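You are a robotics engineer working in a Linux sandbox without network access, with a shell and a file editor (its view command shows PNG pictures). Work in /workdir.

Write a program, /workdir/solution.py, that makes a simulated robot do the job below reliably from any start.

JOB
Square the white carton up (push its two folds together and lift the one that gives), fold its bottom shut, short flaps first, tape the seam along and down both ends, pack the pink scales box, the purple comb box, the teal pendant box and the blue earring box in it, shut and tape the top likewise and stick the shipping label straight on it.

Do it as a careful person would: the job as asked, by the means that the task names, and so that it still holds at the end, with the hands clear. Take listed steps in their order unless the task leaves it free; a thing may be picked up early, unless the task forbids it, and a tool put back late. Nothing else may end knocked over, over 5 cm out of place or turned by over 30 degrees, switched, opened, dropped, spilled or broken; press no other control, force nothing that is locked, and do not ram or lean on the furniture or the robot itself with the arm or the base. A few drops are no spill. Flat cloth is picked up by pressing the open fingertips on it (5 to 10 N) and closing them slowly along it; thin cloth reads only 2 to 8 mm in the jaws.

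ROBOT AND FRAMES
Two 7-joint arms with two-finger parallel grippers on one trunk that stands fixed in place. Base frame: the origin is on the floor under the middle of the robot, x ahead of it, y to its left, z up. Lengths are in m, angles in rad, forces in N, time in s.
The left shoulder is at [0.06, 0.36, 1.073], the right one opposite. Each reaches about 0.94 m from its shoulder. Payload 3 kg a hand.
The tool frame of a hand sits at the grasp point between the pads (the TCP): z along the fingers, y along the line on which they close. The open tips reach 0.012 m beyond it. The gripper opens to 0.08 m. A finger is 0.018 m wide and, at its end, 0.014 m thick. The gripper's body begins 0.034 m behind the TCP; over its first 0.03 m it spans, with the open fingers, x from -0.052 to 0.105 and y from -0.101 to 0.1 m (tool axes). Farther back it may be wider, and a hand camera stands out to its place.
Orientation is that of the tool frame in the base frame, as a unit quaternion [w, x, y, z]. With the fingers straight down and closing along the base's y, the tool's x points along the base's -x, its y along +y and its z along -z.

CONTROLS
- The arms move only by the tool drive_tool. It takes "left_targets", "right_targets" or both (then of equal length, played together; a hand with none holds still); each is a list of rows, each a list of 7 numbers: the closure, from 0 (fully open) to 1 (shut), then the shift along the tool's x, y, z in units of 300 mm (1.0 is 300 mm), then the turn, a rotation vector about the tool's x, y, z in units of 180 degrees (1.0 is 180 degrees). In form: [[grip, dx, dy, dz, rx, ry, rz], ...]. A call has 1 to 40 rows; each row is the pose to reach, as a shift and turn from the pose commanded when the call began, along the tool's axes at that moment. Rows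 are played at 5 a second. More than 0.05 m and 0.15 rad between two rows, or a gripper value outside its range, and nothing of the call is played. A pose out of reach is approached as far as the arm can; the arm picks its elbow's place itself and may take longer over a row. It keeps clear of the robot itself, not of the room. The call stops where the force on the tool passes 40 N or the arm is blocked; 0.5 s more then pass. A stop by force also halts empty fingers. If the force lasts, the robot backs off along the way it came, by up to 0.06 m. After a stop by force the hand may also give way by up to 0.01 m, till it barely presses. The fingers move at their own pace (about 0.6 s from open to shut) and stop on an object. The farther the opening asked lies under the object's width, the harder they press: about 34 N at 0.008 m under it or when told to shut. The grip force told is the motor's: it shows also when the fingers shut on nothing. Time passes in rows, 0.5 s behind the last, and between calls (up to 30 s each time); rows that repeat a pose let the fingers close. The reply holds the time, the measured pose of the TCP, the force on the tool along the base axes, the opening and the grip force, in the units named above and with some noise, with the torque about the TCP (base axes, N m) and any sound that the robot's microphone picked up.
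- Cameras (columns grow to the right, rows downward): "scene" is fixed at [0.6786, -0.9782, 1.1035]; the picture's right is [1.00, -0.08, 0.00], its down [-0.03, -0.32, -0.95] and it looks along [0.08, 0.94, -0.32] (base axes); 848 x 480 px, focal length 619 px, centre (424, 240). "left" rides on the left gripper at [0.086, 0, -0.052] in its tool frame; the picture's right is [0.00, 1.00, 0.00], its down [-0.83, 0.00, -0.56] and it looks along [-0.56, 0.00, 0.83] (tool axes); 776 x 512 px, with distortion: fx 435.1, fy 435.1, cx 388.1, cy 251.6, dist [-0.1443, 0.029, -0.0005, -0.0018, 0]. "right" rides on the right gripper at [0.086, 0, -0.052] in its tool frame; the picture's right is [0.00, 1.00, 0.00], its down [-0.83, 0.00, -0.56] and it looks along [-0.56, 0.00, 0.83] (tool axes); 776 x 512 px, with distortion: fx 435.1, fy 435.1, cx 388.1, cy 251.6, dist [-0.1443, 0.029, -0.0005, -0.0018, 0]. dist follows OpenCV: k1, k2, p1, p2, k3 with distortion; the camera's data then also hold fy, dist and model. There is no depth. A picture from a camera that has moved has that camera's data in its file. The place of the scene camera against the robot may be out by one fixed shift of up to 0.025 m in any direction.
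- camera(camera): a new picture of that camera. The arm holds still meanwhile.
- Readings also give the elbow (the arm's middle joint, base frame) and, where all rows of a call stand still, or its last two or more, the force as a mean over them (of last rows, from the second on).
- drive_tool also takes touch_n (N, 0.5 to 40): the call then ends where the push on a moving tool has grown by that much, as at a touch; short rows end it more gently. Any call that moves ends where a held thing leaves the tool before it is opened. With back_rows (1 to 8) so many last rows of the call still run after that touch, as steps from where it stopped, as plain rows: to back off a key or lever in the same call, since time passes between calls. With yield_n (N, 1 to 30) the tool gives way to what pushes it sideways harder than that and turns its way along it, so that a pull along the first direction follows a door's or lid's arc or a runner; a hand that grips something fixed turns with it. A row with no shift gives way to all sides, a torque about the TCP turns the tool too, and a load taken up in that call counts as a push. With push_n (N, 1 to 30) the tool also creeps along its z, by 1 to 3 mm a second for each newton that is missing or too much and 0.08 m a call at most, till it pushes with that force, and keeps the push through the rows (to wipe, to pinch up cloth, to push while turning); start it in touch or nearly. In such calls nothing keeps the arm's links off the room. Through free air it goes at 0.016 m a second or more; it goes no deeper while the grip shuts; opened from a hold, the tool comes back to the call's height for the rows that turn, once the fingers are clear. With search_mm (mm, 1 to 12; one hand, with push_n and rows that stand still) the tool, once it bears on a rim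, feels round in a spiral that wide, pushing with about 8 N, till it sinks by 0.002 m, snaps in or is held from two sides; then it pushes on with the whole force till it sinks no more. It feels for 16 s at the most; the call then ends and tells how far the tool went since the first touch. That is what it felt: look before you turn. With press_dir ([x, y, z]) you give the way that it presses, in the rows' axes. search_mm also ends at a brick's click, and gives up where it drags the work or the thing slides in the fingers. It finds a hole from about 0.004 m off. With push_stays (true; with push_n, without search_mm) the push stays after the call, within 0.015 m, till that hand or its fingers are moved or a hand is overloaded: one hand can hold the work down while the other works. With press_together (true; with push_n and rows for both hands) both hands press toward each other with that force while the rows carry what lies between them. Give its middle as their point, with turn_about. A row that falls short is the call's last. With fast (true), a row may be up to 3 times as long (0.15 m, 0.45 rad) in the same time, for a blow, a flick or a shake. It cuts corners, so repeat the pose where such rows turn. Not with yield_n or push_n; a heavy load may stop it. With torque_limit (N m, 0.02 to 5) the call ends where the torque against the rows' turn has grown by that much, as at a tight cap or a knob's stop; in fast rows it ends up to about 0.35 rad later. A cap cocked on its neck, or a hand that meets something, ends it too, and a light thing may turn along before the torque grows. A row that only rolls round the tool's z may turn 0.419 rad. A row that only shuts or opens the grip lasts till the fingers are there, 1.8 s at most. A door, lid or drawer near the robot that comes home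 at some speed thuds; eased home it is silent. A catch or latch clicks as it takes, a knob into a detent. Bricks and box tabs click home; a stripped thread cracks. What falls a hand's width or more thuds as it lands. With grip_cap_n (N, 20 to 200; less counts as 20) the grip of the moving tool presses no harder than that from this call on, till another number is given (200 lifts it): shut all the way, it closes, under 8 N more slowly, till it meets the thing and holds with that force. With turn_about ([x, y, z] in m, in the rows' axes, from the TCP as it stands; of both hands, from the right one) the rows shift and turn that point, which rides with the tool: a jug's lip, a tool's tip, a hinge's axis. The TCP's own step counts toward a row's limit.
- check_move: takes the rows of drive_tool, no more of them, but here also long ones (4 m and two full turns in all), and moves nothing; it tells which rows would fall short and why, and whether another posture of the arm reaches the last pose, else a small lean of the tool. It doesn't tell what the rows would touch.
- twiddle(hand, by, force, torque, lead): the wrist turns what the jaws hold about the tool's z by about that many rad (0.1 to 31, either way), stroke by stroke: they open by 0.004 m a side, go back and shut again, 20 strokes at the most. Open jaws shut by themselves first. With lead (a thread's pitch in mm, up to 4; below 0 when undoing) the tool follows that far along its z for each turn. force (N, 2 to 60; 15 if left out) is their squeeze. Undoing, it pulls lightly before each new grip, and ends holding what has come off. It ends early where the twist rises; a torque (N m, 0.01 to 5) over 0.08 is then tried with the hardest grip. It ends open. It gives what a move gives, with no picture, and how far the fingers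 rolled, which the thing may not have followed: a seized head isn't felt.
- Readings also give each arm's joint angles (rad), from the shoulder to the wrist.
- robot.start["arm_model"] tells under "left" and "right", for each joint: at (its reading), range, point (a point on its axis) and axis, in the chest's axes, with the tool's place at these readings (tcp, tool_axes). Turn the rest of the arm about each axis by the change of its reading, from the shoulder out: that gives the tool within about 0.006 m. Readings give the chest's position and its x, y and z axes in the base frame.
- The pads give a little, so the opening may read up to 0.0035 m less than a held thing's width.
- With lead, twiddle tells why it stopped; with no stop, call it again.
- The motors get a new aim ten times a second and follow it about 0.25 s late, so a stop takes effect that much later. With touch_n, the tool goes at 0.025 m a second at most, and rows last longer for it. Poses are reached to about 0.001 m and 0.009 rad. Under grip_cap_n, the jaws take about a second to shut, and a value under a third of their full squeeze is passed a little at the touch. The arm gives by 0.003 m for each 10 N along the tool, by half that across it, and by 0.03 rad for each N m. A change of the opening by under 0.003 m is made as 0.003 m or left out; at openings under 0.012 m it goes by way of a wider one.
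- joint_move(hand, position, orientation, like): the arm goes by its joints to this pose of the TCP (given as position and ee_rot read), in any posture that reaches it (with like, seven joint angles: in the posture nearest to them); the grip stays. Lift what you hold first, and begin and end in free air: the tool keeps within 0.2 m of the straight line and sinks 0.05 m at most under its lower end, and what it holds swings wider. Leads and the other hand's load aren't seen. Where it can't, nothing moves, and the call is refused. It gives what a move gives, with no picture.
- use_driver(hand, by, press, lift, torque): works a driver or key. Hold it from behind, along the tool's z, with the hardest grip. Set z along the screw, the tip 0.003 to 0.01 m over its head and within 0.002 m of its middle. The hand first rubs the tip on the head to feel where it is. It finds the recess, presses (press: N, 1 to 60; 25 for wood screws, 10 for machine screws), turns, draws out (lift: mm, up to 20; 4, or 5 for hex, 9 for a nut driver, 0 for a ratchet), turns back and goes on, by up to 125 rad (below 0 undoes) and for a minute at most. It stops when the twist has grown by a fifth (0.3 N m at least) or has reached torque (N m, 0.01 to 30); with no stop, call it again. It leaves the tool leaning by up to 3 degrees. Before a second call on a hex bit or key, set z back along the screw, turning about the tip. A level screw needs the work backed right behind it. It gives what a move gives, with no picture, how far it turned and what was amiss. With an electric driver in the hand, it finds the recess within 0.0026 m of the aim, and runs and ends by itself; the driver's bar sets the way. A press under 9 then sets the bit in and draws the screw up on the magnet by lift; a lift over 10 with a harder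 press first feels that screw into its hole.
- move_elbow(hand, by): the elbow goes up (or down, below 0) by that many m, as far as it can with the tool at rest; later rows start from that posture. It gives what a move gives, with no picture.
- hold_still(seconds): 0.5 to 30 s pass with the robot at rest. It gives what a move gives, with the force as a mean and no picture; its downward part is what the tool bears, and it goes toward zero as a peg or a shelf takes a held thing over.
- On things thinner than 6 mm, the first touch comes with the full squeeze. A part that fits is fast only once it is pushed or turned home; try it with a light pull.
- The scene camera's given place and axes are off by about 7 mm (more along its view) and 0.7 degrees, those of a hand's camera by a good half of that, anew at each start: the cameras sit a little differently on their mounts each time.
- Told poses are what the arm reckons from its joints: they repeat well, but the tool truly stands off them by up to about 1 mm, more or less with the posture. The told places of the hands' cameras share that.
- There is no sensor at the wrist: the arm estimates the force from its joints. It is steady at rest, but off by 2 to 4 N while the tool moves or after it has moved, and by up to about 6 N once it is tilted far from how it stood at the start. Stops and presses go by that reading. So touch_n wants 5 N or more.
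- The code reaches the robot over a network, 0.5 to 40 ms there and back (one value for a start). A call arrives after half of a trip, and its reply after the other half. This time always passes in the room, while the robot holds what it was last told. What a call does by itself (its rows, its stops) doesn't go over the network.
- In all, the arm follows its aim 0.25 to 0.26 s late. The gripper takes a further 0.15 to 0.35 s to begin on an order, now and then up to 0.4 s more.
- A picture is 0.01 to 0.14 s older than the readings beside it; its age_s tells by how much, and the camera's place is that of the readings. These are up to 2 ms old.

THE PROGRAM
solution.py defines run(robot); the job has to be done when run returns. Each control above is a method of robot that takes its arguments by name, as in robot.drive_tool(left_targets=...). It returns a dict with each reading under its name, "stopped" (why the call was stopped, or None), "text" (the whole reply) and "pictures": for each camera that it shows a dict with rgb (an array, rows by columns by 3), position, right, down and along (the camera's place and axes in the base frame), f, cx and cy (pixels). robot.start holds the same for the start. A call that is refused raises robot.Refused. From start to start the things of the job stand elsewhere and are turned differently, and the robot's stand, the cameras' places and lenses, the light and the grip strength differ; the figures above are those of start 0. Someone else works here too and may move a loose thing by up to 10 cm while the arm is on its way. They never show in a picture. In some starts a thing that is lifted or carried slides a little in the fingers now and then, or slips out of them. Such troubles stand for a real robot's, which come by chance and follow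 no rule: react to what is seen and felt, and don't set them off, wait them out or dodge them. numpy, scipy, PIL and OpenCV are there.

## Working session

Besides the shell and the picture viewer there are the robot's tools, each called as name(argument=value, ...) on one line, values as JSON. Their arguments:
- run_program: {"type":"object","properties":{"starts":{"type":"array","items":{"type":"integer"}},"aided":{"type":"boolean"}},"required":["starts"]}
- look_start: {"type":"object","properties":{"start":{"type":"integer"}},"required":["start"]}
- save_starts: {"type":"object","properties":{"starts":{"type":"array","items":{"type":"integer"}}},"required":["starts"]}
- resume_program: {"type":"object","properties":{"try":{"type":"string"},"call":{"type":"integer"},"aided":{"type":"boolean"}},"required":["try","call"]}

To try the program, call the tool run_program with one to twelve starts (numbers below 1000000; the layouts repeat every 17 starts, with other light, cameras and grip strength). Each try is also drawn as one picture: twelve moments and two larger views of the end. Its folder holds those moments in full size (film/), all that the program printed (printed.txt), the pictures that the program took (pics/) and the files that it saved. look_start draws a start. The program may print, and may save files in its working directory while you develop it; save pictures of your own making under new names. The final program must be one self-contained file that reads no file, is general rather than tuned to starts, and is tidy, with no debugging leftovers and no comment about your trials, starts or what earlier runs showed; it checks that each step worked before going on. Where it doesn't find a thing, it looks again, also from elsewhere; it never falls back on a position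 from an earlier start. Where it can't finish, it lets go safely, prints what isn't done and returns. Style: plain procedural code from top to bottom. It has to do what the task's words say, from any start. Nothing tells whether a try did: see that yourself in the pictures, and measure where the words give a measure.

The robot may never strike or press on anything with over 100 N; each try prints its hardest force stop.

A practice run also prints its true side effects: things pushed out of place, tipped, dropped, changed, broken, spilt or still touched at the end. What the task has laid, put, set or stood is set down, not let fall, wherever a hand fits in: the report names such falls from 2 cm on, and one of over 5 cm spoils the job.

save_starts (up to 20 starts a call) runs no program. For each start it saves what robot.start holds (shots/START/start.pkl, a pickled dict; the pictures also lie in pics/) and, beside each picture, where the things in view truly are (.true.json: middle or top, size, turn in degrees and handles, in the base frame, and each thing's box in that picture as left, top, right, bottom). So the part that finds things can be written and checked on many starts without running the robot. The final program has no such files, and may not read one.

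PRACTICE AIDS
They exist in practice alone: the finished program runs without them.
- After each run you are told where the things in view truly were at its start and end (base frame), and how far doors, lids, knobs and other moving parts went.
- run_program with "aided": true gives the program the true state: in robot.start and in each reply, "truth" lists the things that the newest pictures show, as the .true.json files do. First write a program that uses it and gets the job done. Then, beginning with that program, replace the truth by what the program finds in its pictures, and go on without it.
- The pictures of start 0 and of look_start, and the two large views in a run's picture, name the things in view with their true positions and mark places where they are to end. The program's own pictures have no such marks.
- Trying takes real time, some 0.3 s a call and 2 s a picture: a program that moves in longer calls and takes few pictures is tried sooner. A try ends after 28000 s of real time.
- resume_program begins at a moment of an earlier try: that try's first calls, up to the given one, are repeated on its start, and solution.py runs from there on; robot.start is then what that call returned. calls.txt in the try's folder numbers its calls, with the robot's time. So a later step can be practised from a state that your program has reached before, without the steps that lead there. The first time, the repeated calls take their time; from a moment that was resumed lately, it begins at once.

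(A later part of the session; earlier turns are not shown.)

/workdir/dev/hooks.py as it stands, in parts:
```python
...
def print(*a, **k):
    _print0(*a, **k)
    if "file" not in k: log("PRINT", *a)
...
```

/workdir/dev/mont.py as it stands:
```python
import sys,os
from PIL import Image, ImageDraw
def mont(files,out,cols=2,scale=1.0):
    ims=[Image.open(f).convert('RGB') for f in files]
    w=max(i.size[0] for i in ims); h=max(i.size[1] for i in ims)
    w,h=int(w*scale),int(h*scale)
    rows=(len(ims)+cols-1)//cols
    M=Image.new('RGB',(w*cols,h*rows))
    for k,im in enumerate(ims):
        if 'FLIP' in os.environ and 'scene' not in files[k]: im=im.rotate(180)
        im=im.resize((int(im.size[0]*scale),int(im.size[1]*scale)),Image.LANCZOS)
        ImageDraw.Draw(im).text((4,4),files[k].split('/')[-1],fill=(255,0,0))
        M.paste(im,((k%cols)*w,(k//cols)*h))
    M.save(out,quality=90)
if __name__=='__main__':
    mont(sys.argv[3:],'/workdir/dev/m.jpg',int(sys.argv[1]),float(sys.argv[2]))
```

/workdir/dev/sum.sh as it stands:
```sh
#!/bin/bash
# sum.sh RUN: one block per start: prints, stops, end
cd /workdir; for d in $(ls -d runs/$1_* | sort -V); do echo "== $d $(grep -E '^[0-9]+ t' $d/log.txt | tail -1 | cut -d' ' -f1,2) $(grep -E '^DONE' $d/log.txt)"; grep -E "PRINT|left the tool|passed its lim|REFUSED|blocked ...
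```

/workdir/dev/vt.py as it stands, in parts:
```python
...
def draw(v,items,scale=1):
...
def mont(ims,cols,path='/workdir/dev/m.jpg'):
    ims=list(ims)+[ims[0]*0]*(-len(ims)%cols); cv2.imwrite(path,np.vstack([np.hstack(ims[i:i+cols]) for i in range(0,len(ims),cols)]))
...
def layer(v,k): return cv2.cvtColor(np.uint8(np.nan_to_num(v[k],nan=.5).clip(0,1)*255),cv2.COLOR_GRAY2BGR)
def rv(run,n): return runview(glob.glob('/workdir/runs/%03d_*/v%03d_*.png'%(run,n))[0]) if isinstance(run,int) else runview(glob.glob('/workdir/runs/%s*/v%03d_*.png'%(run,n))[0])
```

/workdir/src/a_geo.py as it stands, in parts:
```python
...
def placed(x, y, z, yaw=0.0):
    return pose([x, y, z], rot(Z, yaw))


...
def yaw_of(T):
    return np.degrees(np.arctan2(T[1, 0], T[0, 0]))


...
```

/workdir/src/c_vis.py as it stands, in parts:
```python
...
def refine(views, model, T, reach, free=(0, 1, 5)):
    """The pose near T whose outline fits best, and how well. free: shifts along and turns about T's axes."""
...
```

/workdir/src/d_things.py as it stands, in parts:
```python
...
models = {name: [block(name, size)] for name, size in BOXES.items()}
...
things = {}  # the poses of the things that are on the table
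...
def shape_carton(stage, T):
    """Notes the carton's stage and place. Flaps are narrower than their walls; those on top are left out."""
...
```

run_program(starts=[3,8,14,15,16,5,11,0], aided=true)

```text
start 3: the program ran to its end; ended at 1072 s after 501 calls; force stops 0; side effects: none; picture: runs/083_start3/film.png
truly, at the start (base frame, m): white carton middle [0.704, -0.068, 0.742], turned -77.0 degrees; pink scales box middle [0.656, 0.133, 0.756], turned 73.0 degrees; white carton inside top [0.66, -0.078, 0.828], turned -77.0 degrees; purple comb box middle [0.778, 0.173, 0.752], turned -70.0 degrees; teal pendant box middle [0.65, 0.256, 0.754], turned -80.0 degrees; blue earring box middle [0.846, 0.347, 0.755], turned -12.0 degrees; shipping label middle [0.893, 0.134, 0.815], turned -108.0 degrees; white carton front bottom flap middle [0.612, -0.089, 0.742], turned to 0.0 degrees (shut 90.0, open 0.0); white carton left bottom flap middle [0.608, -0.054, 0.749], turned to 0.0 degrees (shut 90.0, open 0.0); white carton back bottom flap middle [0.65, -0.254, 0.752], turned to 0.0 degrees (shut 90.0, open 0.0); white carton left wall middle [0.696, -0.034, 0.749], turned to 2.0 degrees (shut 90.0, open 0.0); white carton back wall middle [0.742, -0.233, 0.752], turned to 178.0 degrees (shut 90.0, open 0.0); white carton right bottom flap middle [0.662, -0.288, 0.745], turned to -0.0 degrees (shut 90.0, open 0.0); white carton right wall middle [0.75, -0.268, 0.745], turned to 2.0 degrees (shut 90.0, open 0.0); white carton left top flap middle [0.783, -0.013, 0.749], turned to 0.0 degrees (shut 90.0, open 0.0); white carton front top flap middle [0.795, -0.047, 0.742], turned to 0.0 degrees (shut 90.0, open 0.0)
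truly, at the end (base frame, m): white carton middle [0.647, -0.055, 0.792], turned 0.0 degrees; shipping label middle [0.648, -0.099, 0.845], turned -90.0 degrees; white carton back top flap middle [0.642, -0.185, 0.843], turned to 90.1 degrees (shut 90.0, open 0.0); white carton back wall middle [0.642, -0.228, 0.792], turned to 88.1 degrees (shut 90.0, open 0.0); white carton front top flap middle [0.647, -0.098, 0.843], turned to 90.3 degrees (shut 90.0, open 0.0); white carton left top flap middle [0.566, -0.144, 0.837], turned to 92.6 degrees (shut 90.0, open 0.0); white carton right top flap middle [0.723, -0.14, 0.838], turned to 91.4 degrees (shut 90.0, open 0.0); white carton left wall middle [0.523, -0.142, 0.792], turned to 91.9 degrees (shut 90.0, open 0.0)
truly, parts that move: white carton front bottom flap turns from 90 (shut) to 0 (open) degrees: 0 at the start, 0 to 90.3 on the way, 90 at the end; white carton left bottom flap turns from 90 (shut) to 0 (open) degrees: 0 at the start, 0 to 156.7 on the way, 89.8 at the end; white carton back bottom flap turns from 90 (shut) to 0 (open) degrees: 0 at the start, -0.3 to 90.3 on the way, 90 at the end; white carton left wall turns from 90 (shut) to 0 (open) degrees: 2 at the start, 2 to 134.9 on the way, 91.9 at the end; white carton back wall turns from 90 (shut) to 0 (open) degrees: 178 at the start, 45.1 to 178 on the way, 88.1 at the end; white carton right bottom flap turns from 90 (shut) to 0 (open) degrees: -0 at the start, -0 to 153.9 on the way, 89.9 at the end; white carton right wall turns from 90 (shut) to 0 (open) degrees: 2 at the start, 2 to 134.9 on the way, 91.9 at the end; white carton left top flap turns from 90 (shut) to 0 (open) degrees: 0 at the start, 0 to 159.3 on the way, 92.6 at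 the end

start 8: the program ran to its end; ended at 509 s after 248 calls; force stops 0; side effects: none; picture: runs/083_start8/film.png
truly, at the start (base frame, m): white carton middle [0.718, -0.184, 0.742], turned -95.0 degrees; pink scales box middle [0.653, 0.148, 0.756], turned -100.0 degrees; white carton inside top [0.673, -0.18, 0.828], turned -95.0 degrees; purple comb box middle [0.625, 0.032, 0.752], turned 15.0 degrees; teal pendant box middle [0.729, 0.29, 0.754], turned 44.0 degrees; blue earring box middle [0.768, 0.16, 0.755], turned -94.0 degrees; shipping label middle [0.75, 0.044, 0.815], turned -97.0 degrees; label feeder middle [0.775, 0.041, 0.777], turned -97.0 degrees; white carton left bottom flap middle [0.631, -0.141, 0.749], turned to 0.0 degrees (shut 90.0, open 0.0); white carton front bottom flap middle [0.624, -0.175, 0.742], turned to 0.0 degrees (shut 90.0, open 0.0); white carton back bottom flap middle [0.609, -0.345, 0.752], turned to 0.0 degrees (shut 90.0, open 0.0); white carton right bottom flap middle [0.61, -0.38, 0.745], turned to -0.0 degrees (shut 90.0, open 0.0); white carton left wall middle [0.721, -0.149, 0.749], turned to 2.0 degrees (shut 90.0, open 0.0); white carton back wall middle [0.703, -0.353, 0.752], turned to 178.0 degrees (shut 90.0, open 0.0); white carton right wall middle [0.7, -0.388, 0.745], turned to 2.0 degrees (shut 90.0, open 0.0)
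truly, at the end (base frame, m): white carton middle [0.7, -0.052, 0.864], turned 90.0 degrees; pink scales box middle [0.653, 0.148, 0.756], turned -100.0 degrees; purple comb box middle [0.625, 0.032, 0.752], turned 15.0 degrees; blue earring box middle [0.768, 0.16, 0.755], turned -94.0 degrees; shipping label middle [0.75, 0.044, 0.815], turned -97.0 degrees; white carton back wall middle [0.699, -0.225, 0.863], turned to 88.2 degrees (shut 90.0, open 0.0); white carton right wall middle [0.699, -0.135, 0.985], turned to 91.8 degrees (shut 90.0, open 0.0); white carton back top flap middle [0.605, -0.224, 0.863], turned to 0.6 degrees (shut 90.0, open 0.0); white carton front top flap middle [0.606, -0.052, 0.864], turned to 0.5 degrees (shut 90.0, open 0.0); white carton right top flap middle [0.609, -0.134, 0.985], turned to 0.0 degrees (shut 90.0, open 0.0); white carton right bottom flap middle [0.746, -0.135, 0.942], turned to 89.7 degrees (shut 90.0, open 0.0); label feeder middle [0.775, 0.041, 0.777], turned -97.0 degrees; white carton back bottom flap middle [0.751, -0.182, 0.862], turned to 89.1 degrees (shut 90.0, open 0.0); white carton front bottom flap middle [0.751, -0.095, 0.865], turned to 89.3 degrees (shut 90.0, open 0.0); teal tape gun middle [0.786, -0.582, 0.769], turned 22.0 degrees; white carton left top flap middle [0.609, -0.142, 0.742], turned to 0.8 degrees (shut 90.0, open 0.0)
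truly, parts that move: white carton left bottom flap turns from 90 (shut) to 0 (open) degrees: 0 at the start, 0 to 156.1 on the way, 89.7 at the end; white carton front bottom flap turns from 90 (shut) to 0 (open) degrees: 0 at the start, 0 to 89.4 on the way, 89.3 at the end; white carton back bottom flap turns from 90 (shut) to 0 (open) degrees: 0 at the start, 0 to 89.6 on the way, 89.1 at the end; white carton right bottom flap turns from 90 (shut) to 0 (open) degrees: -0 at the start, -0 to 153 on the way, 89.7 at the end; white carton left wall turns from 90 (shut) to 0 (open) degrees: 2 at the start, 2 to 135 on the way, 91.8 at the end; white carton back wall turns from 90 (shut) to 0 (open) degrees: 178 at the start, 45 to 178 on the way, 88.2 at the end; white carton right wall turns from 90 (shut) to 0 (open) degrees: 2 at the start, 2 to 135 on the way, 91.8 at the end; white carton right top flap turns from 90 (shut) to 0 (open) degrees: -0 at the start, -0 to -0 on the way, 0 at the end
Laying the gun down, because a held thing slipped out of the fingers.
TROUBLE turn the carton over the carton does not have the shape it should

start 14: the program ran to its end; ended at 1020 s after 471 calls; force stops 0; side effects: none; picture: runs/083_start14/film.png
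truly, at the start (base frame, m): white carton middle [0.725, -0.165, 0.742], turned -90.0 degrees; pink scales box middle [0.593, 0.165, 0.756], turned -169.0 degrees; white carton inside top [0.68, -0.165, 0.828], turned -90.0 degrees; purple comb box middle [0.666, 0.041, 0.752], turned 9.0 degrees; teal pendant box middle [0.797, 0.194, 0.754], turned 31.0 degrees; blue earring box middle [0.71, 0.233, 0.755], turned 7.0 degrees; shipping label middle [0.83, 0.07, 0.815], turned -90.0 degrees; white carton front bottom flap middle [0.631, -0.165, 0.742], turned to 0.0 degrees (shut 90.0, open 0.0); white carton back bottom flap middle [0.631, -0.335, 0.752], turned to 0.0 degrees (shut 90.0, open 0.0); white carton left bottom flap middle [0.635, -0.13, 0.749], turned to 0.0 degrees (shut 90.0, open 0.0); white carton right bottom flap middle [0.635, -0.37, 0.745], turned to -0.0 degrees (shut 90.0, open 0.0); white carton back wall middle [0.725, -0.335, 0.752], turned to 178.0 degrees (shut 90.0, open 0.0); white carton left wall middle [0.725, -0.13, 0.749], turned to 2.0 degrees (shut 90.0, open 0.0); white carton right wall middle [0.725, -0.37, 0.745], turned to 2.0 degrees (shut 90.0, open 0.0); label feeder middle [0.856, 0.07, 0.777], turned -90.0 degrees; white carton front top flap middle [0.819, -0.165, 0.742], turned to 0.0 degrees (shut 90.0, open 0.0)
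truly, at the end (base frame, m): white carton middle [0.645, -0.052, 0.793], turned 1.0 degrees; shipping label middle [0.65, -0.094, 0.845], turned -89.0 degrees; teal tape gun middle [0.731, -0.575, 0.769], turned 4.0 degrees; white carton back top flap middle [0.642, -0.183, 0.843], turned to 90.0 degrees (shut 90.0, open 0.0); white carton back wall middle [0.643, -0.226, 0.792], turned to 88.0 degrees (shut 90.0, open 0.0); white carton front top flap middle [0.646, -0.096, 0.843], turned to 90.1 degrees (shut 90.0, open 0.0); white carton left top flap middle [0.565, -0.143, 0.838], turned to 91.3 degrees (shut 90.0, open 0.0); label feeder middle [0.856, 0.07, 0.777], turned -90.0 degrees; white carton right top flap middle [0.723, -0.136, 0.837], turned to 92.9 degrees (shut 90.0, open 0.0); white carton left wall middle [0.522, -0.142, 0.793], turned to 92.0 degrees (shut 90.0, open 0.0)
truly, parts that move: white carton front bottom flap turns from 90 (shut) to 0 (open) degrees: 0 at the start, -0.1 to 89.9 on the way, 89.9 at the end; white carton back bottom flap turns from 90 (shut) to 0 (open) degrees: 0 at the start, -0.2 to 89.9 on the way, 89.9 at the end; white carton left bottom flap turns from 90 (shut) to 0 (open) degrees: 0 at the start, 0 to 155.2 on the way, 89.7 at the end; white carton right bottom flap turns from 90 (shut) to 0 (open) degrees: -0 at the start, -0 to 155.9 on the way, 89.7 at the end; white carton back wall turns from 90 (shut) to 0 (open) degrees: 178 at the start, 45.3 to 178 on the way, 88 at the end; white carton left wall turns from 90 (shut) to 0 (open) degrees: 2 at the start, 2 to 134.7 on the way, 92 at the end; white carton right wall turns from 90 (shut) to 0 (open) degrees: 2 at the start, 2 to 134.7 on the way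, 92 at the end; white carton front top flap turns from 90 (shut) to 0 (open) degrees: 0 at the start, 0 to 90.1 on the way, 90.1 at the end

start 15: the program ran to its end; ended at 480 s after 222 calls; force stops 1, the hardest at 50 N; side effects: parcel label is still touched; picture: runs/083_start15/film.png
truly, at the start (base frame, m): white carton middle [0.741, -0.165, 0.742], turned -83.0 degrees; pink scales box middle [0.603, 0.039, 0.756], turned -85.0 degrees; white carton inside top [0.697, -0.171, 0.828], turned -83.0 degrees; purple comb box middle [0.676, 0.067, 0.752], turned -91.0 degrees; teal pendant box middle [0.603, 0.249, 0.754], turned 89.0 degrees; blue earring box middle [0.698, 0.208, 0.755], turned 18.0 degrees; shipping label middle [0.845, 0.082, 0.815], turned -101.0 degrees; white carton back bottom flap middle [0.669, -0.346, 0.752], turned to 0.0 degrees (shut 90.0, open 0.0); white carton right bottom flap middle [0.678, -0.38, 0.745], turned to -0.0 degrees (shut 90.0, open 0.0); white carton back wall middle [0.762, -0.334, 0.752], turned to 178.0 degrees (shut 90.0, open 0.0); white carton front bottom flap middle [0.648, -0.177, 0.742], turned to 0.0 degrees (shut 90.0, open 0.0); white carton right wall middle [0.767, -0.369, 0.745], turned to 2.0 degrees (shut 90.0, open 0.0); white carton left bottom flap middle [0.648, -0.142, 0.749], turned to 0.0 degrees (shut 90.0, open 0.0); white carton left wall middle [0.737, -0.131, 0.749], turned to 2.0 degrees (shut 90.0, open 0.0); label feeder middle [0.87, 0.078, 0.777], turned -101.0 degrees; white carton back top flap middle [0.856, -0.322, 0.752], turned to 0.0 degrees (shut 90.0, open 0.0)
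truly, at the end (base frame, m): white carton middle [0.764, -0.049, 0.792], turned -4.0 degrees; pink scales box middle [0.623, 0.095, 0.756], turned -110.0 degrees; purple comb box middle [0.754, 0.068, 0.752], turned -90.0 degrees; teal pendant box middle [0.603, 0.249, 0.754], turned 89.0 degrees; white carton front top flap middle [0.764, -0.047, 0.886], turned to 0.3 degrees (shut 90.0, open 0.0); white carton back wall middle [0.748, -0.222, 0.796], turned to 88.4 degrees (shut 90.0, open 0.0); white carton back top flap middle [0.748, -0.219, 0.89], turned to 0.8 degrees (shut 90.0, open 0.0); white carton back bottom flap middle [0.751, -0.18, 0.744], turned to 88.7 degrees (shut 90.0, open 0.0); label feeder middle [0.871, 0.078, 0.777], turned -101.0 degrees; white carton left wall middle [0.635, -0.128, 0.794], turned to 91.6 degrees (shut 90.0, open 0.0); white carton left top flap middle [0.635, -0.126, 0.884], turned to 0.9 degrees (shut 90.0, open 0.0); teal tape gun middle [0.795, -0.518, 0.769], turned 6.0 degrees; carton leaflet middle [1.058, -0.189, 0.873], turned -89.0 degrees
truly, parts that move: white carton back bottom flap turns from 90 (shut) to 0 (open) degrees: 0 at the start, -1.1 to 88.7 on the way, 88.7 at the end; white carton right bottom flap turns from 90 (shut) to 0 (open) degrees: -0 at the start, -0 to 150.2 on the way, 89.7 at the end; white carton back wall turns from 90 (shut) to 0 (open) degrees: 178 at the start, 45.8 to 178 on the way, 88.4 at the end; white carton front bottom flap turns from 90 (shut) to 0 (open) degrees: 0 at the start, -1 to 88.9 on the way, 88.8 at the end; white carton right wall turns from 90 (shut) to 0 (open) degrees: 2 at the start, 2 to 134.2 on the way, 91.6 at the end; white carton left bottom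 flap turns from 90 (shut) to 0 (open) degrees: 0 at the start, 0 to 158.4 on the way, 89.7 at the end; white carton left wall turns from 90 (shut) to 0 (open) degrees: 2 at the start, 2 to 134.2 on the way, 91.6 at the end; white carton back top flap turns from 90 (shut) to 0 (open) degrees: 0 at the start, -0.7 to 0.8 on the way, 0.8 at the end
TROUBLE pack the boxes the arm stopped: stopped in row 7 (left hand): the force on the tool passed its limit at 50 N (the readings are from after the stop); the commanded pose is now the measured one

start 16: the program ran to its end; ended at 998 s after 462 calls; force stops 0; side effects: none; picture: runs/083_start16/film.png
truly, at the start (base frame, m): white carton middle [0.707, -0.13, 0.742], turned -75.0 degrees; pink scales box middle [0.647, 0.139, 0.756], turned -4.0 degrees; white carton inside top [0.664, -0.142, 0.828], turned -75.0 degrees; purple comb box middle [0.774, 0.142, 0.752], turned 174.0 degrees; teal pendant box middle [0.651, 0.248, 0.754], turned 67.0 degrees; blue earring box middle [0.745, 0.227, 0.755], turned -98.0 degrees; shipping label middle [0.907, 0.106, 0.815], turned -121.0 degrees; white carton back bottom flap middle [0.662, -0.319, 0.752], turned to 0.0 degrees (shut 90.0, open 0.0); white carton front bottom flap middle [0.617, -0.155, 0.742], turned to 0.0 degrees (shut 90.0, open 0.0); white carton right bottom flap middle [0.675, -0.352, 0.745], turned to -0.0 degrees (shut 90.0, open 0.0); white carton left bottom flap middle [0.611, -0.12, 0.749], turned to 0.0 degrees (shut 90.0, open 0.0); white carton back wall middle [0.752, -0.294, 0.752], turned to 178.0 degrees (shut 90.0, open 0.0); white carton right wall middle [0.762, -0.328, 0.745], turned to 2.0 degrees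 (shut 90.0, open 0.0); white carton left wall middle [0.698, -0.096, 0.749], turned to 2.0 degrees (shut 90.0, open 0.0); white carton back top flap middle [0.843, -0.269, 0.752], turned to 0.0 degrees (shut 90.0, open 0.0); white carton front top flap middle [0.797, -0.105, 0.742], turned to 0.0 degrees (shut 90.0, open 0.0)
truly, at the end (base frame, m): white carton middle [0.642, -0.052, 0.794], turned 2.0 degrees; shipping label middle [0.65, -0.095, 0.846], turned -88.0 degrees; white carton back top flap middle [0.642, -0.183, 0.843], turned to 90.2 degrees (shut 90.0, open 0.0); white carton back wall middle [0.644, -0.225, 0.792], turned to 88.3 degrees (shut 90.0, open 0.0); teal tape gun middle [0.803, -0.483, 0.769], turned 6.0 degrees; white carton front top flap middle [0.644, -0.095, 0.844], turned to 90.3 degrees (shut 90.0, open 0.0); white carton left top flap middle [0.564, -0.143, 0.84], turned to 90.3 degrees (shut 90.0, open 0.0); white carton right top flap middle [0.722, -0.134, 0.837], turned to 94.0 degrees (shut 90.0, open 0.0); white carton left wall middle [0.521, -0.143, 0.793], turned to 91.7 degrees (shut 90.0, open 0.0)
truly, parts that move: white carton back bottom flap turns from 90 (shut) to 0 (open) degrees: 0 at the start, -0.1 to 89.6 on the way, 89.6 at the end; white carton front bottom flap turns from 90 (shut) to 0 (open) degrees: 0 at the start, 0 to 89.6 on the way, 89.6 at the end; white carton right bottom flap turns from 90 (shut) to 0 (open) degrees: -0 at the start, -0 to 155.6 on the way, 89.7 at the end; white carton left bottom flap turns from 90 (shut) to 0 (open) degrees: 0 at the start, 0 to 158.8 on the way, 89.7 at the end; white carton back wall turns from 90 (shut) to 0 (open) degrees: 178 at the start, 45.3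 to 178 on the way, 88.3 at the end; white carton right wall turns from 90 (shut) to 0 (open) degrees: 2 at the start, 2 to 134.7 on the way, 91.7 at the end; white carton left wall turns from 90 (shut) to 0 (open) degrees: 2 at the start, 2 to 134.7 on the way, 91.7 at the end; white carton back top flap turns from 90 (shut) to 0 (open) degrees: 0 at the start, -1.3 to 90.3 on the way, 90.2 at the end
The tape gun is not back yet, because a held thing slipped out of the fingers.

start 5: the program ran to its end; ended at 1031 s after 473 calls; force stops 0; side effects: none; picture: runs/083_start5/film.png
truly, at the start (base frame, m): white carton middle [0.673, -0.078, 0.742], turned -73.0 degrees; pink scales box middle [0.608, 0.122, 0.756], turned -85.0 degrees; white carton inside top [0.63, -0.091, 0.828], turned -73.0 degrees; purple comb box middle [0.728, 0.158, 0.752], turned 64.0 degrees; teal pendant box middle [0.654, 0.281, 0.754], turned -78.0 degrees; blue earring box middle [0.829, 0.331, 0.755], turned 131.0 degrees; shipping label middle [0.876, 0.142, 0.815], turned -112.0 degrees; white carton back wall middle [0.722, -0.241, 0.752], turned to 178.0 degrees (shut 90.0, open 0.0); white carton back bottom flap middle [0.632, -0.268, 0.752], turned to 0.0 degrees (shut 90.0, open 0.0); white carton front bottom flap middle [0.583, -0.105, 0.742], turned to 0.0 degrees (shut 90.0, open 0.0); white carton left wall middle [0.662, -0.044, 0.749], turned to 2.0 degrees (shut 90.0, open 0.0); white carton left bottom flap middle [0.576, -0.071, 0.749], turned to 0.0 degrees (shut 90.0, open 0.0); white carton right wall middle [0.732, -0.274, 0.745], turned to 2.0 degrees (shut 90.0, open 0.0); white carton right bottom flap middle [0.646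, -0.3, 0.745], turned to -0.0 degrees (shut 90.0, open 0.0); white carton back top flap middle [0.812, -0.213, 0.752], turned to 0.0 degrees (shut 90.0, open 0.0); white carton front top flap middle [0.762, -0.051, 0.742], turned to 0.0 degrees (shut 90.0, open 0.0)
truly, at the end (base frame, m): white carton middle [0.642, -0.052, 0.794], turned 2.0 degrees; shipping label middle [0.646, -0.095, 0.846], turned -88.0 degrees; teal tape gun middle [0.774, -0.512, 0.769], turned -14.0 degrees; white carton back top flap middle [0.641, -0.183, 0.843], turned to 90.1 degrees (shut 90.0, open 0.0); white carton back wall middle [0.642, -0.226, 0.792], turned to 88.3 degrees (shut 90.0, open 0.0); white carton front top flap middle [0.644, -0.096, 0.844], turned to 90.3 degrees (shut 90.0, open 0.0); white carton left top flap middle [0.564, -0.143, 0.84], turned to 90.5 degrees (shut 90.0, open 0.0); white carton right top flap middle [0.721, -0.136, 0.837], turned to 93.7 degrees (shut 90.0, open 0.0); white carton left wall middle [0.52, -0.143, 0.793], turned to 91.7 degrees (shut 90.0, open 0.0)
truly, parts that move: white carton back wall turns from 90 (shut) to 0 (open) degrees: 178 at the start, 46.2 to 178 on the way, 88.3 at the end; white carton back bottom flap turns from 90 (shut) to 0 (open) degrees: 0 at the start, 0 to 90.3 on the way, 89.4 at the end; white carton front bottom flap turns from 90 (shut) to 0 (open) degrees: 0 at the start, 0 to 89.4 on the way, 89.4 at the end; white carton left wall turns from 90 (shut) to 0 (open) degrees: 2 at the start, 2 to 133.8 on the way, 91.7 at the end; white carton left bottom flap turns from 90 (shut) to 0 (open) degrees: 0 at the start, 0 to 160.9 on the way, 89.7 at the end; white carton right wall turns from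 90 (shut) to 0 (open) degrees: 2 at the start, 2 to 133.8 on the way, 91.7 at the end; white carton right bottom flap turns from 90 (shut) to 0 (open) degrees: -0 at the start, -0 to 152.8 on the way, 89.7 at the end; white carton back top flap turns from 90 (shut) to 0 (open) degrees: 0 at the start, 0 to 90.2 on the way, 90.1 at the end
Laying the gun down, because a held thing slipped out of the fingers.

start 11: the program ran to its end; ended at 1038 s after 500 calls; force stops 0; side effects: none; picture: runs/083_start11/film.png
truly, at the start (base frame, m): white carton middle [0.712, -0.223, 0.742], turned -78.0 degrees; pink scales box middle [0.608, 0.025, 0.756], turned 180.0 degrees; white carton inside top [0.668, -0.232, 0.828], turned -78.0 degrees; purple comb box middle [0.762, 0.019, 0.752], turned 102.0 degrees; teal pendant box middle [0.609, 0.192, 0.754], turned 171.0 degrees; blue earring box middle [0.723, 0.165, 0.755], turned 167.0 degrees; shipping label middle [0.875, 0.052, 0.815], turned -106.0 degrees; white carton front bottom flap middle [0.62, -0.242, 0.742], turned to 0.0 degrees (shut 90.0, open 0.0); white carton left bottom flap middle [0.616, -0.207, 0.749], turned to 0.0 degrees (shut 90.0, open 0.0); white carton back bottom flap middle [0.654, -0.408, 0.752], turned to 0.0 degrees (shut 90.0, open 0.0); white carton right bottom flap middle [0.665, -0.442, 0.745], turned to -0.0 degrees (shut 90.0, open 0.0); label feeder middle [0.901, 0.045, 0.777], turned -106.0 degrees; white carton left wall middle [0.704, -0.189, 0.749], turned to 2.0 degrees (shut 90.0, open 0.0); white carton back wall middle [0.746, -0.389, 0.752], turned to 178.0 degrees (shut 90.0, open 0.0)
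truly, at the end (base frame, m): white carton middle [0.641, -0.05, 0.792], turned 1.0 degrees; shipping label middle [0.643, -0.093, 0.845], turned -89.0 degrees; white carton back top flap middle [0.638, -0.181, 0.843], turned to 90.0 degrees (shut 90.0, open 0.0); white carton back wall middle [0.639, -0.224, 0.792], turned to 88.0 degrees (shut 90.0, open 0.0); white carton front top flap middle [0.642, -0.094, 0.843], turned to 90.3 degrees (shut 90.0, open 0.0); teal tape gun middle [0.758, -0.623, 0.769], turned -12.0 degrees; white carton left top flap middle [0.562, -0.141, 0.838], turned to 91.1 degrees (shut 90.0, open 0.0); white carton right top flap middle [0.719, -0.134, 0.837], turned to 92.2 degrees (shut 90.0, open 0.0); white carton left wall middle [0.518, -0.14, 0.792], turned to 92.0 degrees (shut 90.0, open 0.0)
truly, parts that move: white carton front bottom flap turns from 90 (shut) to 0 (open) degrees: 0 at the start, 0 to 90.3 on the way, 90 at the end; white carton left bottom flap turns from 90 (shut) to 0 (open) degrees: 0 at the start, 0 to 161.1 on the way, 89.9 at the end; white carton back bottom flap turns from 90 (shut) to 0 (open) degrees: 0 at the start, 0 to 90.3 on the way, 90 at the end; white carton right bottom flap turns from 90 (shut) to 0 (open) degrees: -0 at the start, -0 to 152.9 on the way, 89.9 at the end; white carton left wall turns from 90 (shut) to 0 (open) degrees: 2 at the start, 2 to 133.9 on the way, 92 at the end; white carton back wall turns from 90 (shut) to 0 (open) degrees: 178 at the start, 46.1 to 178 on the way, 88 at the end; white carton right wall turns from 90 (shut) to 0 (open) degrees: 2 at the start, 2 to 133.9 on the way, 92 at the end; white carton left top flap turns from 90 (shut) to 0 (open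) degrees: 0 at the start, 0 to 156.9 on the way, 91.1 at the end

start 0: the program ran to its end; ended at 320 s after 148 calls; force stops 0; side effects: parcel back bottom is still touched; parcel front bottom is still touched; picture: runs/083_start0/film.png
truly, at the start (base frame, m): white carton middle [0.72, -0.217, 0.742], turned -93.0 degrees; pink scales box middle [0.696, -0.006, 0.756], turned -88.0 degrees; white carton inside top [0.676, -0.215, 0.828], turned -93.0 degrees; purple comb box middle [0.782, 0.021, 0.752], turned -83.0 degrees; teal pendant box middle [0.607, 0.011, 0.754], turned -93.0 degrees; blue earring box middle [0.684, 0.168, 0.755], turned 101.0 degrees; shipping label middle [0.897, 0.11, 0.815], turned -62.0 degrees; white carton front bottom flap middle [0.627, -0.213, 0.742], turned to 0.0 degrees (shut 90.0, open 0.0); white carton left bottom flap middle [0.632, -0.178, 0.749], turned to 0.0 degrees (shut 90.0, open 0.0); white carton back bottom flap middle [0.619, -0.382, 0.752], turned to 0.0 degrees (shut 90.0, open 0.0); white carton right bottom flap middle [0.621, -0.418, 0.745], turned to -0.0 degrees (shut 90.0, open 0.0); white carton left wall middle [0.722, -0.182, 0.749], turned to 2.0 degrees (shut 90.0, open 0.0); white carton back wall middle [0.713, -0.387, 0.752], turned to 178.0 degrees (shut 90.0, open 0.0); white carton right wall middle [0.711, -0.422, 0.745], turned to 2.0 degrees (shut 90.0, open 0.0); white carton left top flap middle [0.812, -0.186, 0.749], turned to 0.0 degrees (shut 90.0, open 0.0); white carton front top flap middle [0.814, -0.221, 0.742], turned to 0.0 degrees (shut 90.0, open 0.0)
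truly, at the end (base frame, m): white carton inside top [0.639, -0.14, 0.921], turned -178.0 degrees; purple comb box middle [0.784, 0.219, 0.752], turned -112.0 degrees; shipping label middle [0.897, 0.11, 0.815], turned -62.0 degrees; white carton right bottom flap middle [0.563, -0.141, 0.923], turned to 89.7 degrees (shut 90.0, open 0.0); white carton front bottom flap middle [0.638, -0.096, 0.929], turned to 88.2 degrees (shut 90.0, open 0.0); white carton back bottom flap middle [0.646, -0.183, 0.929], turned to 88.0 degrees (shut 90.0, open 0.0); white carton right wall middle [0.52, -0.144, 0.876], turned to 91.7 degrees (shut 90.0, open 0.0); white carton back wall middle [0.647, -0.226, 0.877], turned to 88.3 degrees (shut 90.0, open 0.0); white carton left bottom flap middle [0.72, -0.138, 0.921], turned to 92.9 degrees (shut 90.0, open 0.0); teal tape gun middle [0.899, -0.551, 0.769], turned 5.0 degrees; white carton right top flap middle [0.52, -0.144, 0.786], turned to 0.1 degrees (shut 90.0, open 0.0); white carton back top flap middle [0.648, -0.226, 0.783], turned to 0.5 degrees (shut 90.0, open 0.0); white carton left wall middle [0.764, -0.136, 0.877], turned to 91.7 degrees (shut 90.0, open 0.0); white carton left top flap middle [0.763, -0.136, 0.787], turned to 1.4 degrees (shut 90.0, open 0.0)
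truly, parts that move: white carton front bottom flap turns from 90 (shut) to 0 (open) degrees: 0 at the start, 0 to 88.2 on the way, 88.2 at the end; white carton left bottom flap turns from 90 (shut) to 0 (open) degrees: 0 at the start, 0 to 159.6 on the way, 92.9 at the end; white carton back bottom flap turns from 90 (shut) to 0 (open) degrees: 0 at the start, 0 to 89.8 on the way, 88 at the end; white carton right bottom flap turns from 90 (shut) to 0 (open) degrees: -0 at the start, -0 to 151.7 on the way, 89.7 at the end; white carton left wall turns from 90 (shut) to 0 (open) degrees: 2 at the start, 2 to 134.8 on the way, 91.7 at the end; white carton back wall turns from 90 (shut) to 0 (open) degrees: 178 at the start, 45.2 to 178 on the way, 88.3 at the end; white carton right wall turns from 90 (shut) to 0 (open) degrees: 2 at the start, 2 to 134.8 on the way, 91.7 at the end; white carton left top flap turns from 90 (shut) to 0 (open) degrees: 0 at the start, 0 to 1.5 on the way, 1.4 at the end
Laying the gun down, because the gun has slid in the fingers.
TROUBLE tape the bottom the arm stopped: a pose is out of reach
```

```bash
cd /workdir && dev/sum.sh 083; tail -25 runs/083_start0/log.txt | cut -c1-260; echo; tail -22 runs/083_start8/log.txt | cut -c1-260
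```

```text
== runs/083_start0 145 t320 
      1 PRINT Laying the gun down, because the gun has slid in the fingers.
      1 PRINT TROUBLE tape the bottom the arm stopped: a pose is out of reach
== runs/083_start3 500 t1072 DONE real 1001
== runs/083_start5 472 t1030 DONE real 983
      1 96 t217 tape_seam/bring_gun:1018 stopped in row 28 (right hand): the held thing left the tool
      1 PRINT Laying the gun down, because a held thing slipped out of the fingers.
== runs/083_start8 243 t507 
      1 98 t217 tape_seam/bring_gun:1018 stopped in row 28 (right hand): the held thing left the tool
      1 PRINT Laying the gun down, because a held thing slipped out of the fingers.
      1 PRINT TROUBLE turn the carton over the carton does not have the shape it should
== runs/083_start11 499 t1038 DONE real 1004
== runs/083_start14 470 t1020 DONE real 958
      1 268 t578 stow_box/travel:198 stopped in row 5 (left hand): the held thing left the tool
== runs/083_start15 219 t480 
      1 219 t480 true_up/carry_carton:852 stops so far: 1, the hardest at 50 N stopped in row 7 (left hand): the force on the tool passed its limit at 50 N (the readings are from
      1 TROUBLE the arm stopped: stopped in row 7 (left hand): the force on the tool passed its limit at 50 N (the readings are from after the stop)
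      1 PRINT TROUBLE pack the boxes the arm stopped: stopped in row 7 (left hand): the force on the tool passed its limit at 50 N (the readings are from after the stop)
== runs/083_start16 461 t998 DONE real 945
      1 148 t322 return_gun/withdraw_gun:1031 stopped in row 17 (right hand): the held thing left the tool
      1 PRINT The tape gun is not back yet, because a held thing slipped out of the fingers.
137 t303 return_gun/withdraw_gun:1031 r[716, -437, 790] F[1, -1, -5] T0.27 w22.0 e-34,125
     = C[.637 -.053 .877] y-178.0 t90 Bb=88 fb=88 lb=93 lw=92; gun[.749 -.521 .788] y-80.0 t7
138 t308 return_gun/put_gun_back:983 r[811, -574, 795] F[-2, 0, -4] T-0.22 w22.0 e-46,116
     = gun[.899 -.55 .79] y4.0 t8
139 t312 return_gun/put_gun_back:984 r[812, -574, 766] F[-1, -3, -2] T-0.60 w22.0 e-46,114
     = gun[.9 -.55 .772] y4.0 t1
140 t313 put_gun_back/grip:169 r[812, -574, 765] F[1, 0, -3] T-0.13 w50.0 e-46,114
     = gun[.899 -.551 .769] y5.0 t0
141 t315 return_gun/put_gun_back:987 r[810, -574, 968] F[-3, -1, -2] T-0.26 w50.0 e-45,124
     = C[.637 -.053 .876] y-178.0 t90 Bb=88 fb=88 lb=93 lw=92
142 t316 take_gun/grip:169 r[810, -574, 969] F[-2, -1, -3] T-0.16 w50.0 e-45,124
     = C[.637 -.053 .877] y-178.0 t90 Bb=88 fb=88 lb=93 lw=92
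143 t317 locate/travel:198 r[739, -554, 980] F[-1, -1, -2] T-0.16 w50.0 e-43,129
     = C[.637 -.053 .877] y-178.0 t90 Bb=88 fb=88 lw=92
   pic v026_right_locate
   see gun True 0.96 [ 0.8996 -0.5517] 4.8 err [ 1 -1  0] -0 0.7s
145 t320 hover/travel:198 r[859, -566, 916] F[-1, -2, -2] T-0.22 w50.0 e-45,111 right hand out of reach, approached as far as the arm can: row 6 (row 6: the arm is stretched; short by 0.033 m and 0.035 rad)
     = C[.636 -.053 .877] y-178.0 t90 Bb=88 fb=88 lw=92
TROUBLE the arm stopped: a pose is out of reach [('<lambda>', 1230), ('tape_seam', 1142), ('take_gun', 967), ('hover', 600), ('travel', 198), ('move', 159), ('drive', 145)]
[[1.663, 0.859, -1.0, 1.724, 0.562, 0.648, 0.564], [-0.288, 1.204, 0.086, 0.571, -0.047, 1.267, -0.321]] [[0.1041, 0.0861, 1.2459], [0.3731, -0.4452, 1.1089]]
PRINT TROUBLE tape the bottom the arm stopped: a pose is out of reach
     = C[.636 -.053 .877] y-178.0 t90 Bb=88 fb=88 lw=92 rb=90
   pic v027_scene_trouble
   pic v028_left_trouble
   pic v029_right_trouble

     = C[.7 -.05 .871] y-76.0 t91 Bb=89 fb=89 lb=90 lw=92 rb=90
238 t502 turn_over/carry_carton:862 l[722, -16, 880] F[-1, -2, -2] T-0.18 w30.0 e22,117 r[719, -260, 880] F[1, 2, 1] T0.36 w30.0 e-36,118
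     = C[.7 -.052 .864] y90.0 t88 Bb=89 fb=89 lb=90 lw=92 rb=90
239 t503 turn_over/carry_carton:863 l[721, 24, 929] F[0, -2, -1] T-0.08 w30.0 e23,121 r[719, -300, 928] F[-1, 2, 0] T0.27 w30.0 e-38,121
240 t505 locate_carton/travel:198 l[701, 142, 930] F[-1, -3, -1] T0.01 w30.0 e26,124 r[700, -418, 929] F[0, 2, 1] T0.22 w30.0 e-43,120
     = C[.7 -.052 .864] y90.0 t88 Bb=89 fb=89 lw=92 rb=90
   pic v035_left_locate_carton
     = C[.7 -.052 .864] y90.0 t88 Bb=89 fb=89 rb=90
   pic v036_right_locate_carton
   fit 0.53 [ 0.6898 -0.149 ] -8.7
   fit 0.76 [ 0.6965 -0.1397] -0.0
243 t507 locate_carton/travel:198 l[700, 142, 1050] F[-1, -2, -1] T-0.08 w30.0 e26,131 r[700, -418, 1050] F[1, 0, 0] T0.14 w30.0 e-39,128
   pic v037_left_locate_carton
   pic v038_right_locate_carton
   fit 0.58 [ 0.6905 -0.1493] -8.8
   fit 0.89 [ 0.6966 -0.1402] -0.4
TROUBLE the carton does not have the shape it should [('turn_over', 881), ('locate_carton', 1325), ('locate_carton', 461)]
[[0.724, 0.562, -0.803, 1.756, 1.587, 1.567, 0.97], [0.073, 0.667, -0.628, 1.494, 1.325, 1.915, 0.873]] [[0.262, 0.2609, 1.31], [0.3111, -0.3899, 1.2799]]
PRINT TROUBLE turn the carton over the carton does not have the shape it should
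   pic v039_scene_trouble
   pic v040_left_trouble
   pic v041_right_trouble
```

```bash
cd /workdir && tail -42 runs/083_start15/log.txt | cut -c1-240
```

```text
     = C[.698 -.051 .864] y90.0 t88 Bb=88 fb=89 lb=90 rb=90
     = C[.698 -.051 .864] y90.0 t88 Bb=88 fb=89 lw=92 rb=90
   pic v031_left_locate_carton
     = C[.698 -.051 .864] y90.0 t88 Bb=88 fb=89 rb=90
   pic v032_right_locate_carton
   fit 0.69 [ 0.6896 -0.1508] -6.7
   fit 0.73 [ 0.696  -0.1356] 0.3
   carton seen [ 0.6928 -0.1432] -3.2
204 t454 carry_carton/grip:169 l[700, 141, 930] F[0, 3, -3] T-0.13 w70.0 e27,124 r[700, -418, 930] F[4, -2, 1] T0.22 w70.0 e-50,121
205 t458 turn_over/carry_carton:852 l[662, -3, 886] F[0, 3, -4] T-0.22 w70.0 e19,123 r[647, -279, 885] F[2, -3, 3] T0.28 w70.0 e-47,127
206 t460 turn_over/carry_carton:853 l[661, -32, 886] F[1, 4, -4] T-0.26 w70.0 e18,123 r[649, -250, 886] F[2, -4, 2] T0.02 w70.0 e-46,127
207 t462 turn_over/carry_carton:855 l[661, -40, 889] F[0, 7, -4] T-0.29 w70.0 e18,123 r[650, -244, 888] F[2, -7, 1] T0.17 w70.0 e-45,127
     = C[.698 -.054 .866] y90.0 t89 Bb=88 fb=89 rb=90
208 t463 turn_over/carry_carton:855 l[662, -40, 889] F[0, 8, -2] T-0.30 w70.0 e18,122 r[650, -244, 888] F[3, -9, 0] T0.22 w70.4 e-45,127
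     = C[.699 -.055 .866] y90.0 t89 Bb=88 fb=89 rb=90
209 t469 turn_over/carry_carton:860 l[667, -37, 836] F[0, 8, 0] T-0.09 w70.0 e19,120 r[668, -240, 836] F[3, -10, 3] T0.38 w70.0 e-43,123
     = C[.691 -.051 .857] y0.0 t90 Bb=88 fb=89 rb=90
210 t470 turn_over/carry_carton:861 l[667, -37, 833] F[1, 8, 1] T0.06 w70.0 e19,120 r[667, -240, 833] F[4, -10, 6] T0.48 w70.0 e-43,123
     = C[.692 -.051 .856] y0.0 t90 Bb=88 fb=89 rb=90
211 t472 turn_over/carry_carton:862 l[667, -16, 832] F[0, 3, -3] T-0.23 w70.0 e20,120 r[667, -261, 831] F[1, -3, 1] T0.29 w70.0 e-44,123
     = C[.764 -.049 .792] y-4.0 t89 Bb=89 fb=89 rb=90
212 t473 turn_over/carry_carton:863 l[667, 25, 879] F[0, 3, -4] T-0.26 w70.0 e22,124 r[667, -302, 880] F[3, -2, 2] T0.32 w70.0 e-45,125
#### STEP 5 pack the boxes at call 212 t473 real 476
     = C[.764 -.049 .792] y-4.0 t89 Bb=89 fb=89 lw=92
   pic v033_scene_step5
214 t475 locate_carton/travel:198 l[645, 141, 930] F[0, 4, -4] T-0.30 w70.0 e27,127 r[645, -418, 929] F[3, -4, 1] T0.27 w70.0 e-50,125
215 t476 travel/settle:177 l[645, 142, 930] F[1, 3, -3] T-0.31 w70.0 e27,127
     = C[.764 -.049 .792] y-4.0 t89 Bb=89 fb=89 lb=90 lw=92
   pic v034_left_locate_carton
   pic v035_right_locate_carton
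   fit 0.61 [ 0.7555 -0.1472] -5.3
   fit 0.95 [ 0.7534 -0.1291] -3.8
   carton seen [ 0.7544 -0.1382] -4.5
218 t477 carry_carton/grip:169 l[645, 142, 930] F[1, 3, -3] T-0.30 w70.0 e27,127 r[645, -418, 929] F[4, -4, 1] T0.27 w70.0 e-50,125
219 t480 true_up/carry_carton:852 l[770, 9, 852] F[0, 5, 2] T-0.33 w70.0 e24,113 r[743, -278, 835] F[2, -3, 1] T0.22 w70.0 e-44,118 stops so far: 1, the hardest at 50 N stopped in row 7 (left hand): the force on the tool passed its limit at
TROUBLE the arm stopped: stopped in row 7 (left hand): the force on the tool passed its limit at 50 N (the readings are from after the stop); the commanded pose is now the measured one [('pack_boxes', 688), ('true_up', 873), ('carry_carton'
[[0.513, 1.176, -0.464, 1.14, 1.847, 1.47, 0.927], [-0.335, 0.986, 0.232, 1.47, 1.201, 1.34, 0.74]] [[0.3571, 0.235, 1.126], [0.357, -0.4431, 1.1811]]
PRINT TROUBLE pack the boxes the arm stopped: stopped in row 7 (left hand): the force on the tool passed its limit at 50 N (the readings are from after the stop); the commanded pose is now the measured one
   pic v036_scene_trouble
     = C[.764 -.049 .792] y-4.0 t89 Bb=89 lw=92
   pic v037_left_trouble
   pic v038_right_trouble
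```

```bash
cd /workdir && cat dev/vt.py | head -60; python3 dev/mont.py 2 0.9 runs/083_start8/v035* runs/083_start8/v036*.png runs/083_start15/v031*.png runs/083_start15/v034*.png 2>&1 | tail -1; ls runs/083_start8/v035*
```

```text
import sys,pickle,json,glob,time; sys.path.insert(0,'/workdir/dev')
for f in ('a_geo','b_move','c_vis','d_things','e_boxes','f_carton','g_tape'): exec(open('/workdir/src/%s.py'%f).read())
import os; os.chdir('/workdir')
from col import truthof
np.set_printoptions(suppress=True,precision=4,linewidth=200)
def tool_of(r,h):
    w,x,y,z=r[h+'_ee_rot']; return pose(r[h+'_position'],Rotation.from_quat([x,y,z,w]).as_matrix())
def shot(s,h,cam=None):
    r=pickle.load(open('/workdir/shots/%d/start.pkl'%s,'rb')); p=r['pictures'][h]
    v=make_view(p,r[h+'_grip_width'],cam or calib(s,h)); v['rgb']=p['rgb']; return v
def draw(v,items,scale=1):
    im=cv2.resize(v['rgb'][...,::-1],None,fx=scale,fy=scale,interpolation=cv2.INTER_CUBIC)
    for model,T in items:
        eye=apply(inv(T),v['eye'][:3,3])
        for c,P,a,b in model:
            rim=(((eye-P)*a).sum(1)>0)!=(((eye-P)*b).sum(1)>0)
            for u,w in zip(*project(v,apply(T,P[rim]))):
                if np.isfinite(u): cv2.circle(im,(int((u+.5)*scale),int((w+.5)*scale)),1,(0,0,255),-1)
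    return im
def mont(ims,cols,path='/workdir/dev/m.jpg'):
    ims=list(ims)+[ims[0]*0]*(-len(ims)%cols); cv2.imwrite(path,np.vstack([np.hstack(ims[i:i+cols]) for i in range(0,len(ims),cols)]))
def runview(f,cam=None,w=0.08):
    j=json.load(open(f.replace('.png','.json'))); j['rgb']=cv2.imread(f.replace('.json','.png'))[...,::-1].copy()
    w=j.get('opening',w)
    if j.get('camera') and cam is None: cam={k:np.array(x) for k,x in j['camera'].items()}
    v=make_view(j,w,cam or calib(int(f.split('start')[1].split('/')[0]),'left' if '_left_' in f else 'right')); v['rgb']=j['rgb']; v['things']={k:np.array(x) for k,x in j.get('things',{}).items()}; v['hands']={k:np.array(x) for k,x in j.get('hands',{}).items()}; v['truth']={t['name']:t for t in j.get('truth') or []}; return v

CAL=pickle.load(open('dev/cal.pkl','rb')) if os.path.exists('dev/cal.pkl') else {}
def calib(s,h):
    if (s,h) not in CAL:
        r=pickle.load(open('/workdir/shots/%d/start.pkl'%s,'rb')); CAL[s,h]=calibrate([r['pictures'][h]],r[h+'_grip_width']); pickle.dump(CAL,open('dev/cal.pkl','wb'))
    return CAL[s,h]

def layer(v,k): return cv2.cvtColor(np.uint8(np.nan_to_num(v[k],nan=.5).clip(0,1)*255),cv2.COLOR_GRAY2BGR)
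def rv(run,n): return runview(glob.glob('/workdir/runs/%03d_*/v%03d_*.png'%(run,n))[0]) if isinstance(run,int) else runview(glob.glob('/workdir/runs/%s*/v%03d_*.png'%(run,n))[0])
PIL.UnidentifiedImageError: cannot identify image file 'runs/083_start8/v035_left_locate_carton.json'
runs/083_start8/v035_left_locate_carton.json
runs/083_start8/v035_left_locate_carton.png
```

```bash
cd /workdir && cat > dev/t1.py <<'E'
exec(open('/workdir/dev/vt.py').read())
ims=[]
for run,n,stage,K in (('083_start8',35,'on end',placed(.6975,-.139,0,0)),('083_start15',31,'on end',placed(.696,-.138,0,0)),('083_start15',34,'open',placed(.756,-.135,0,-4))):
    v=rv(run,n); shape_carton(stage,K); T,fit=refine([v],models['carton'],things['carton'],0.01); print(T[:2,3],yaw_of(T),fit)
    ims+= [draw(v,[(models['carton'],T)]),layer(v,'white')]
mont(ims,2)
E
python3 dev/t1.py
```

```text
[ 0.6859 -0.15  ] -12.529269319850878 0.5190923909023418
[ 0.6899 -0.1508] -6.463631385251326 0.6961065552997606
[ 0.7555 -0.1475] -5.332619126263767 0.6146398030422363
```

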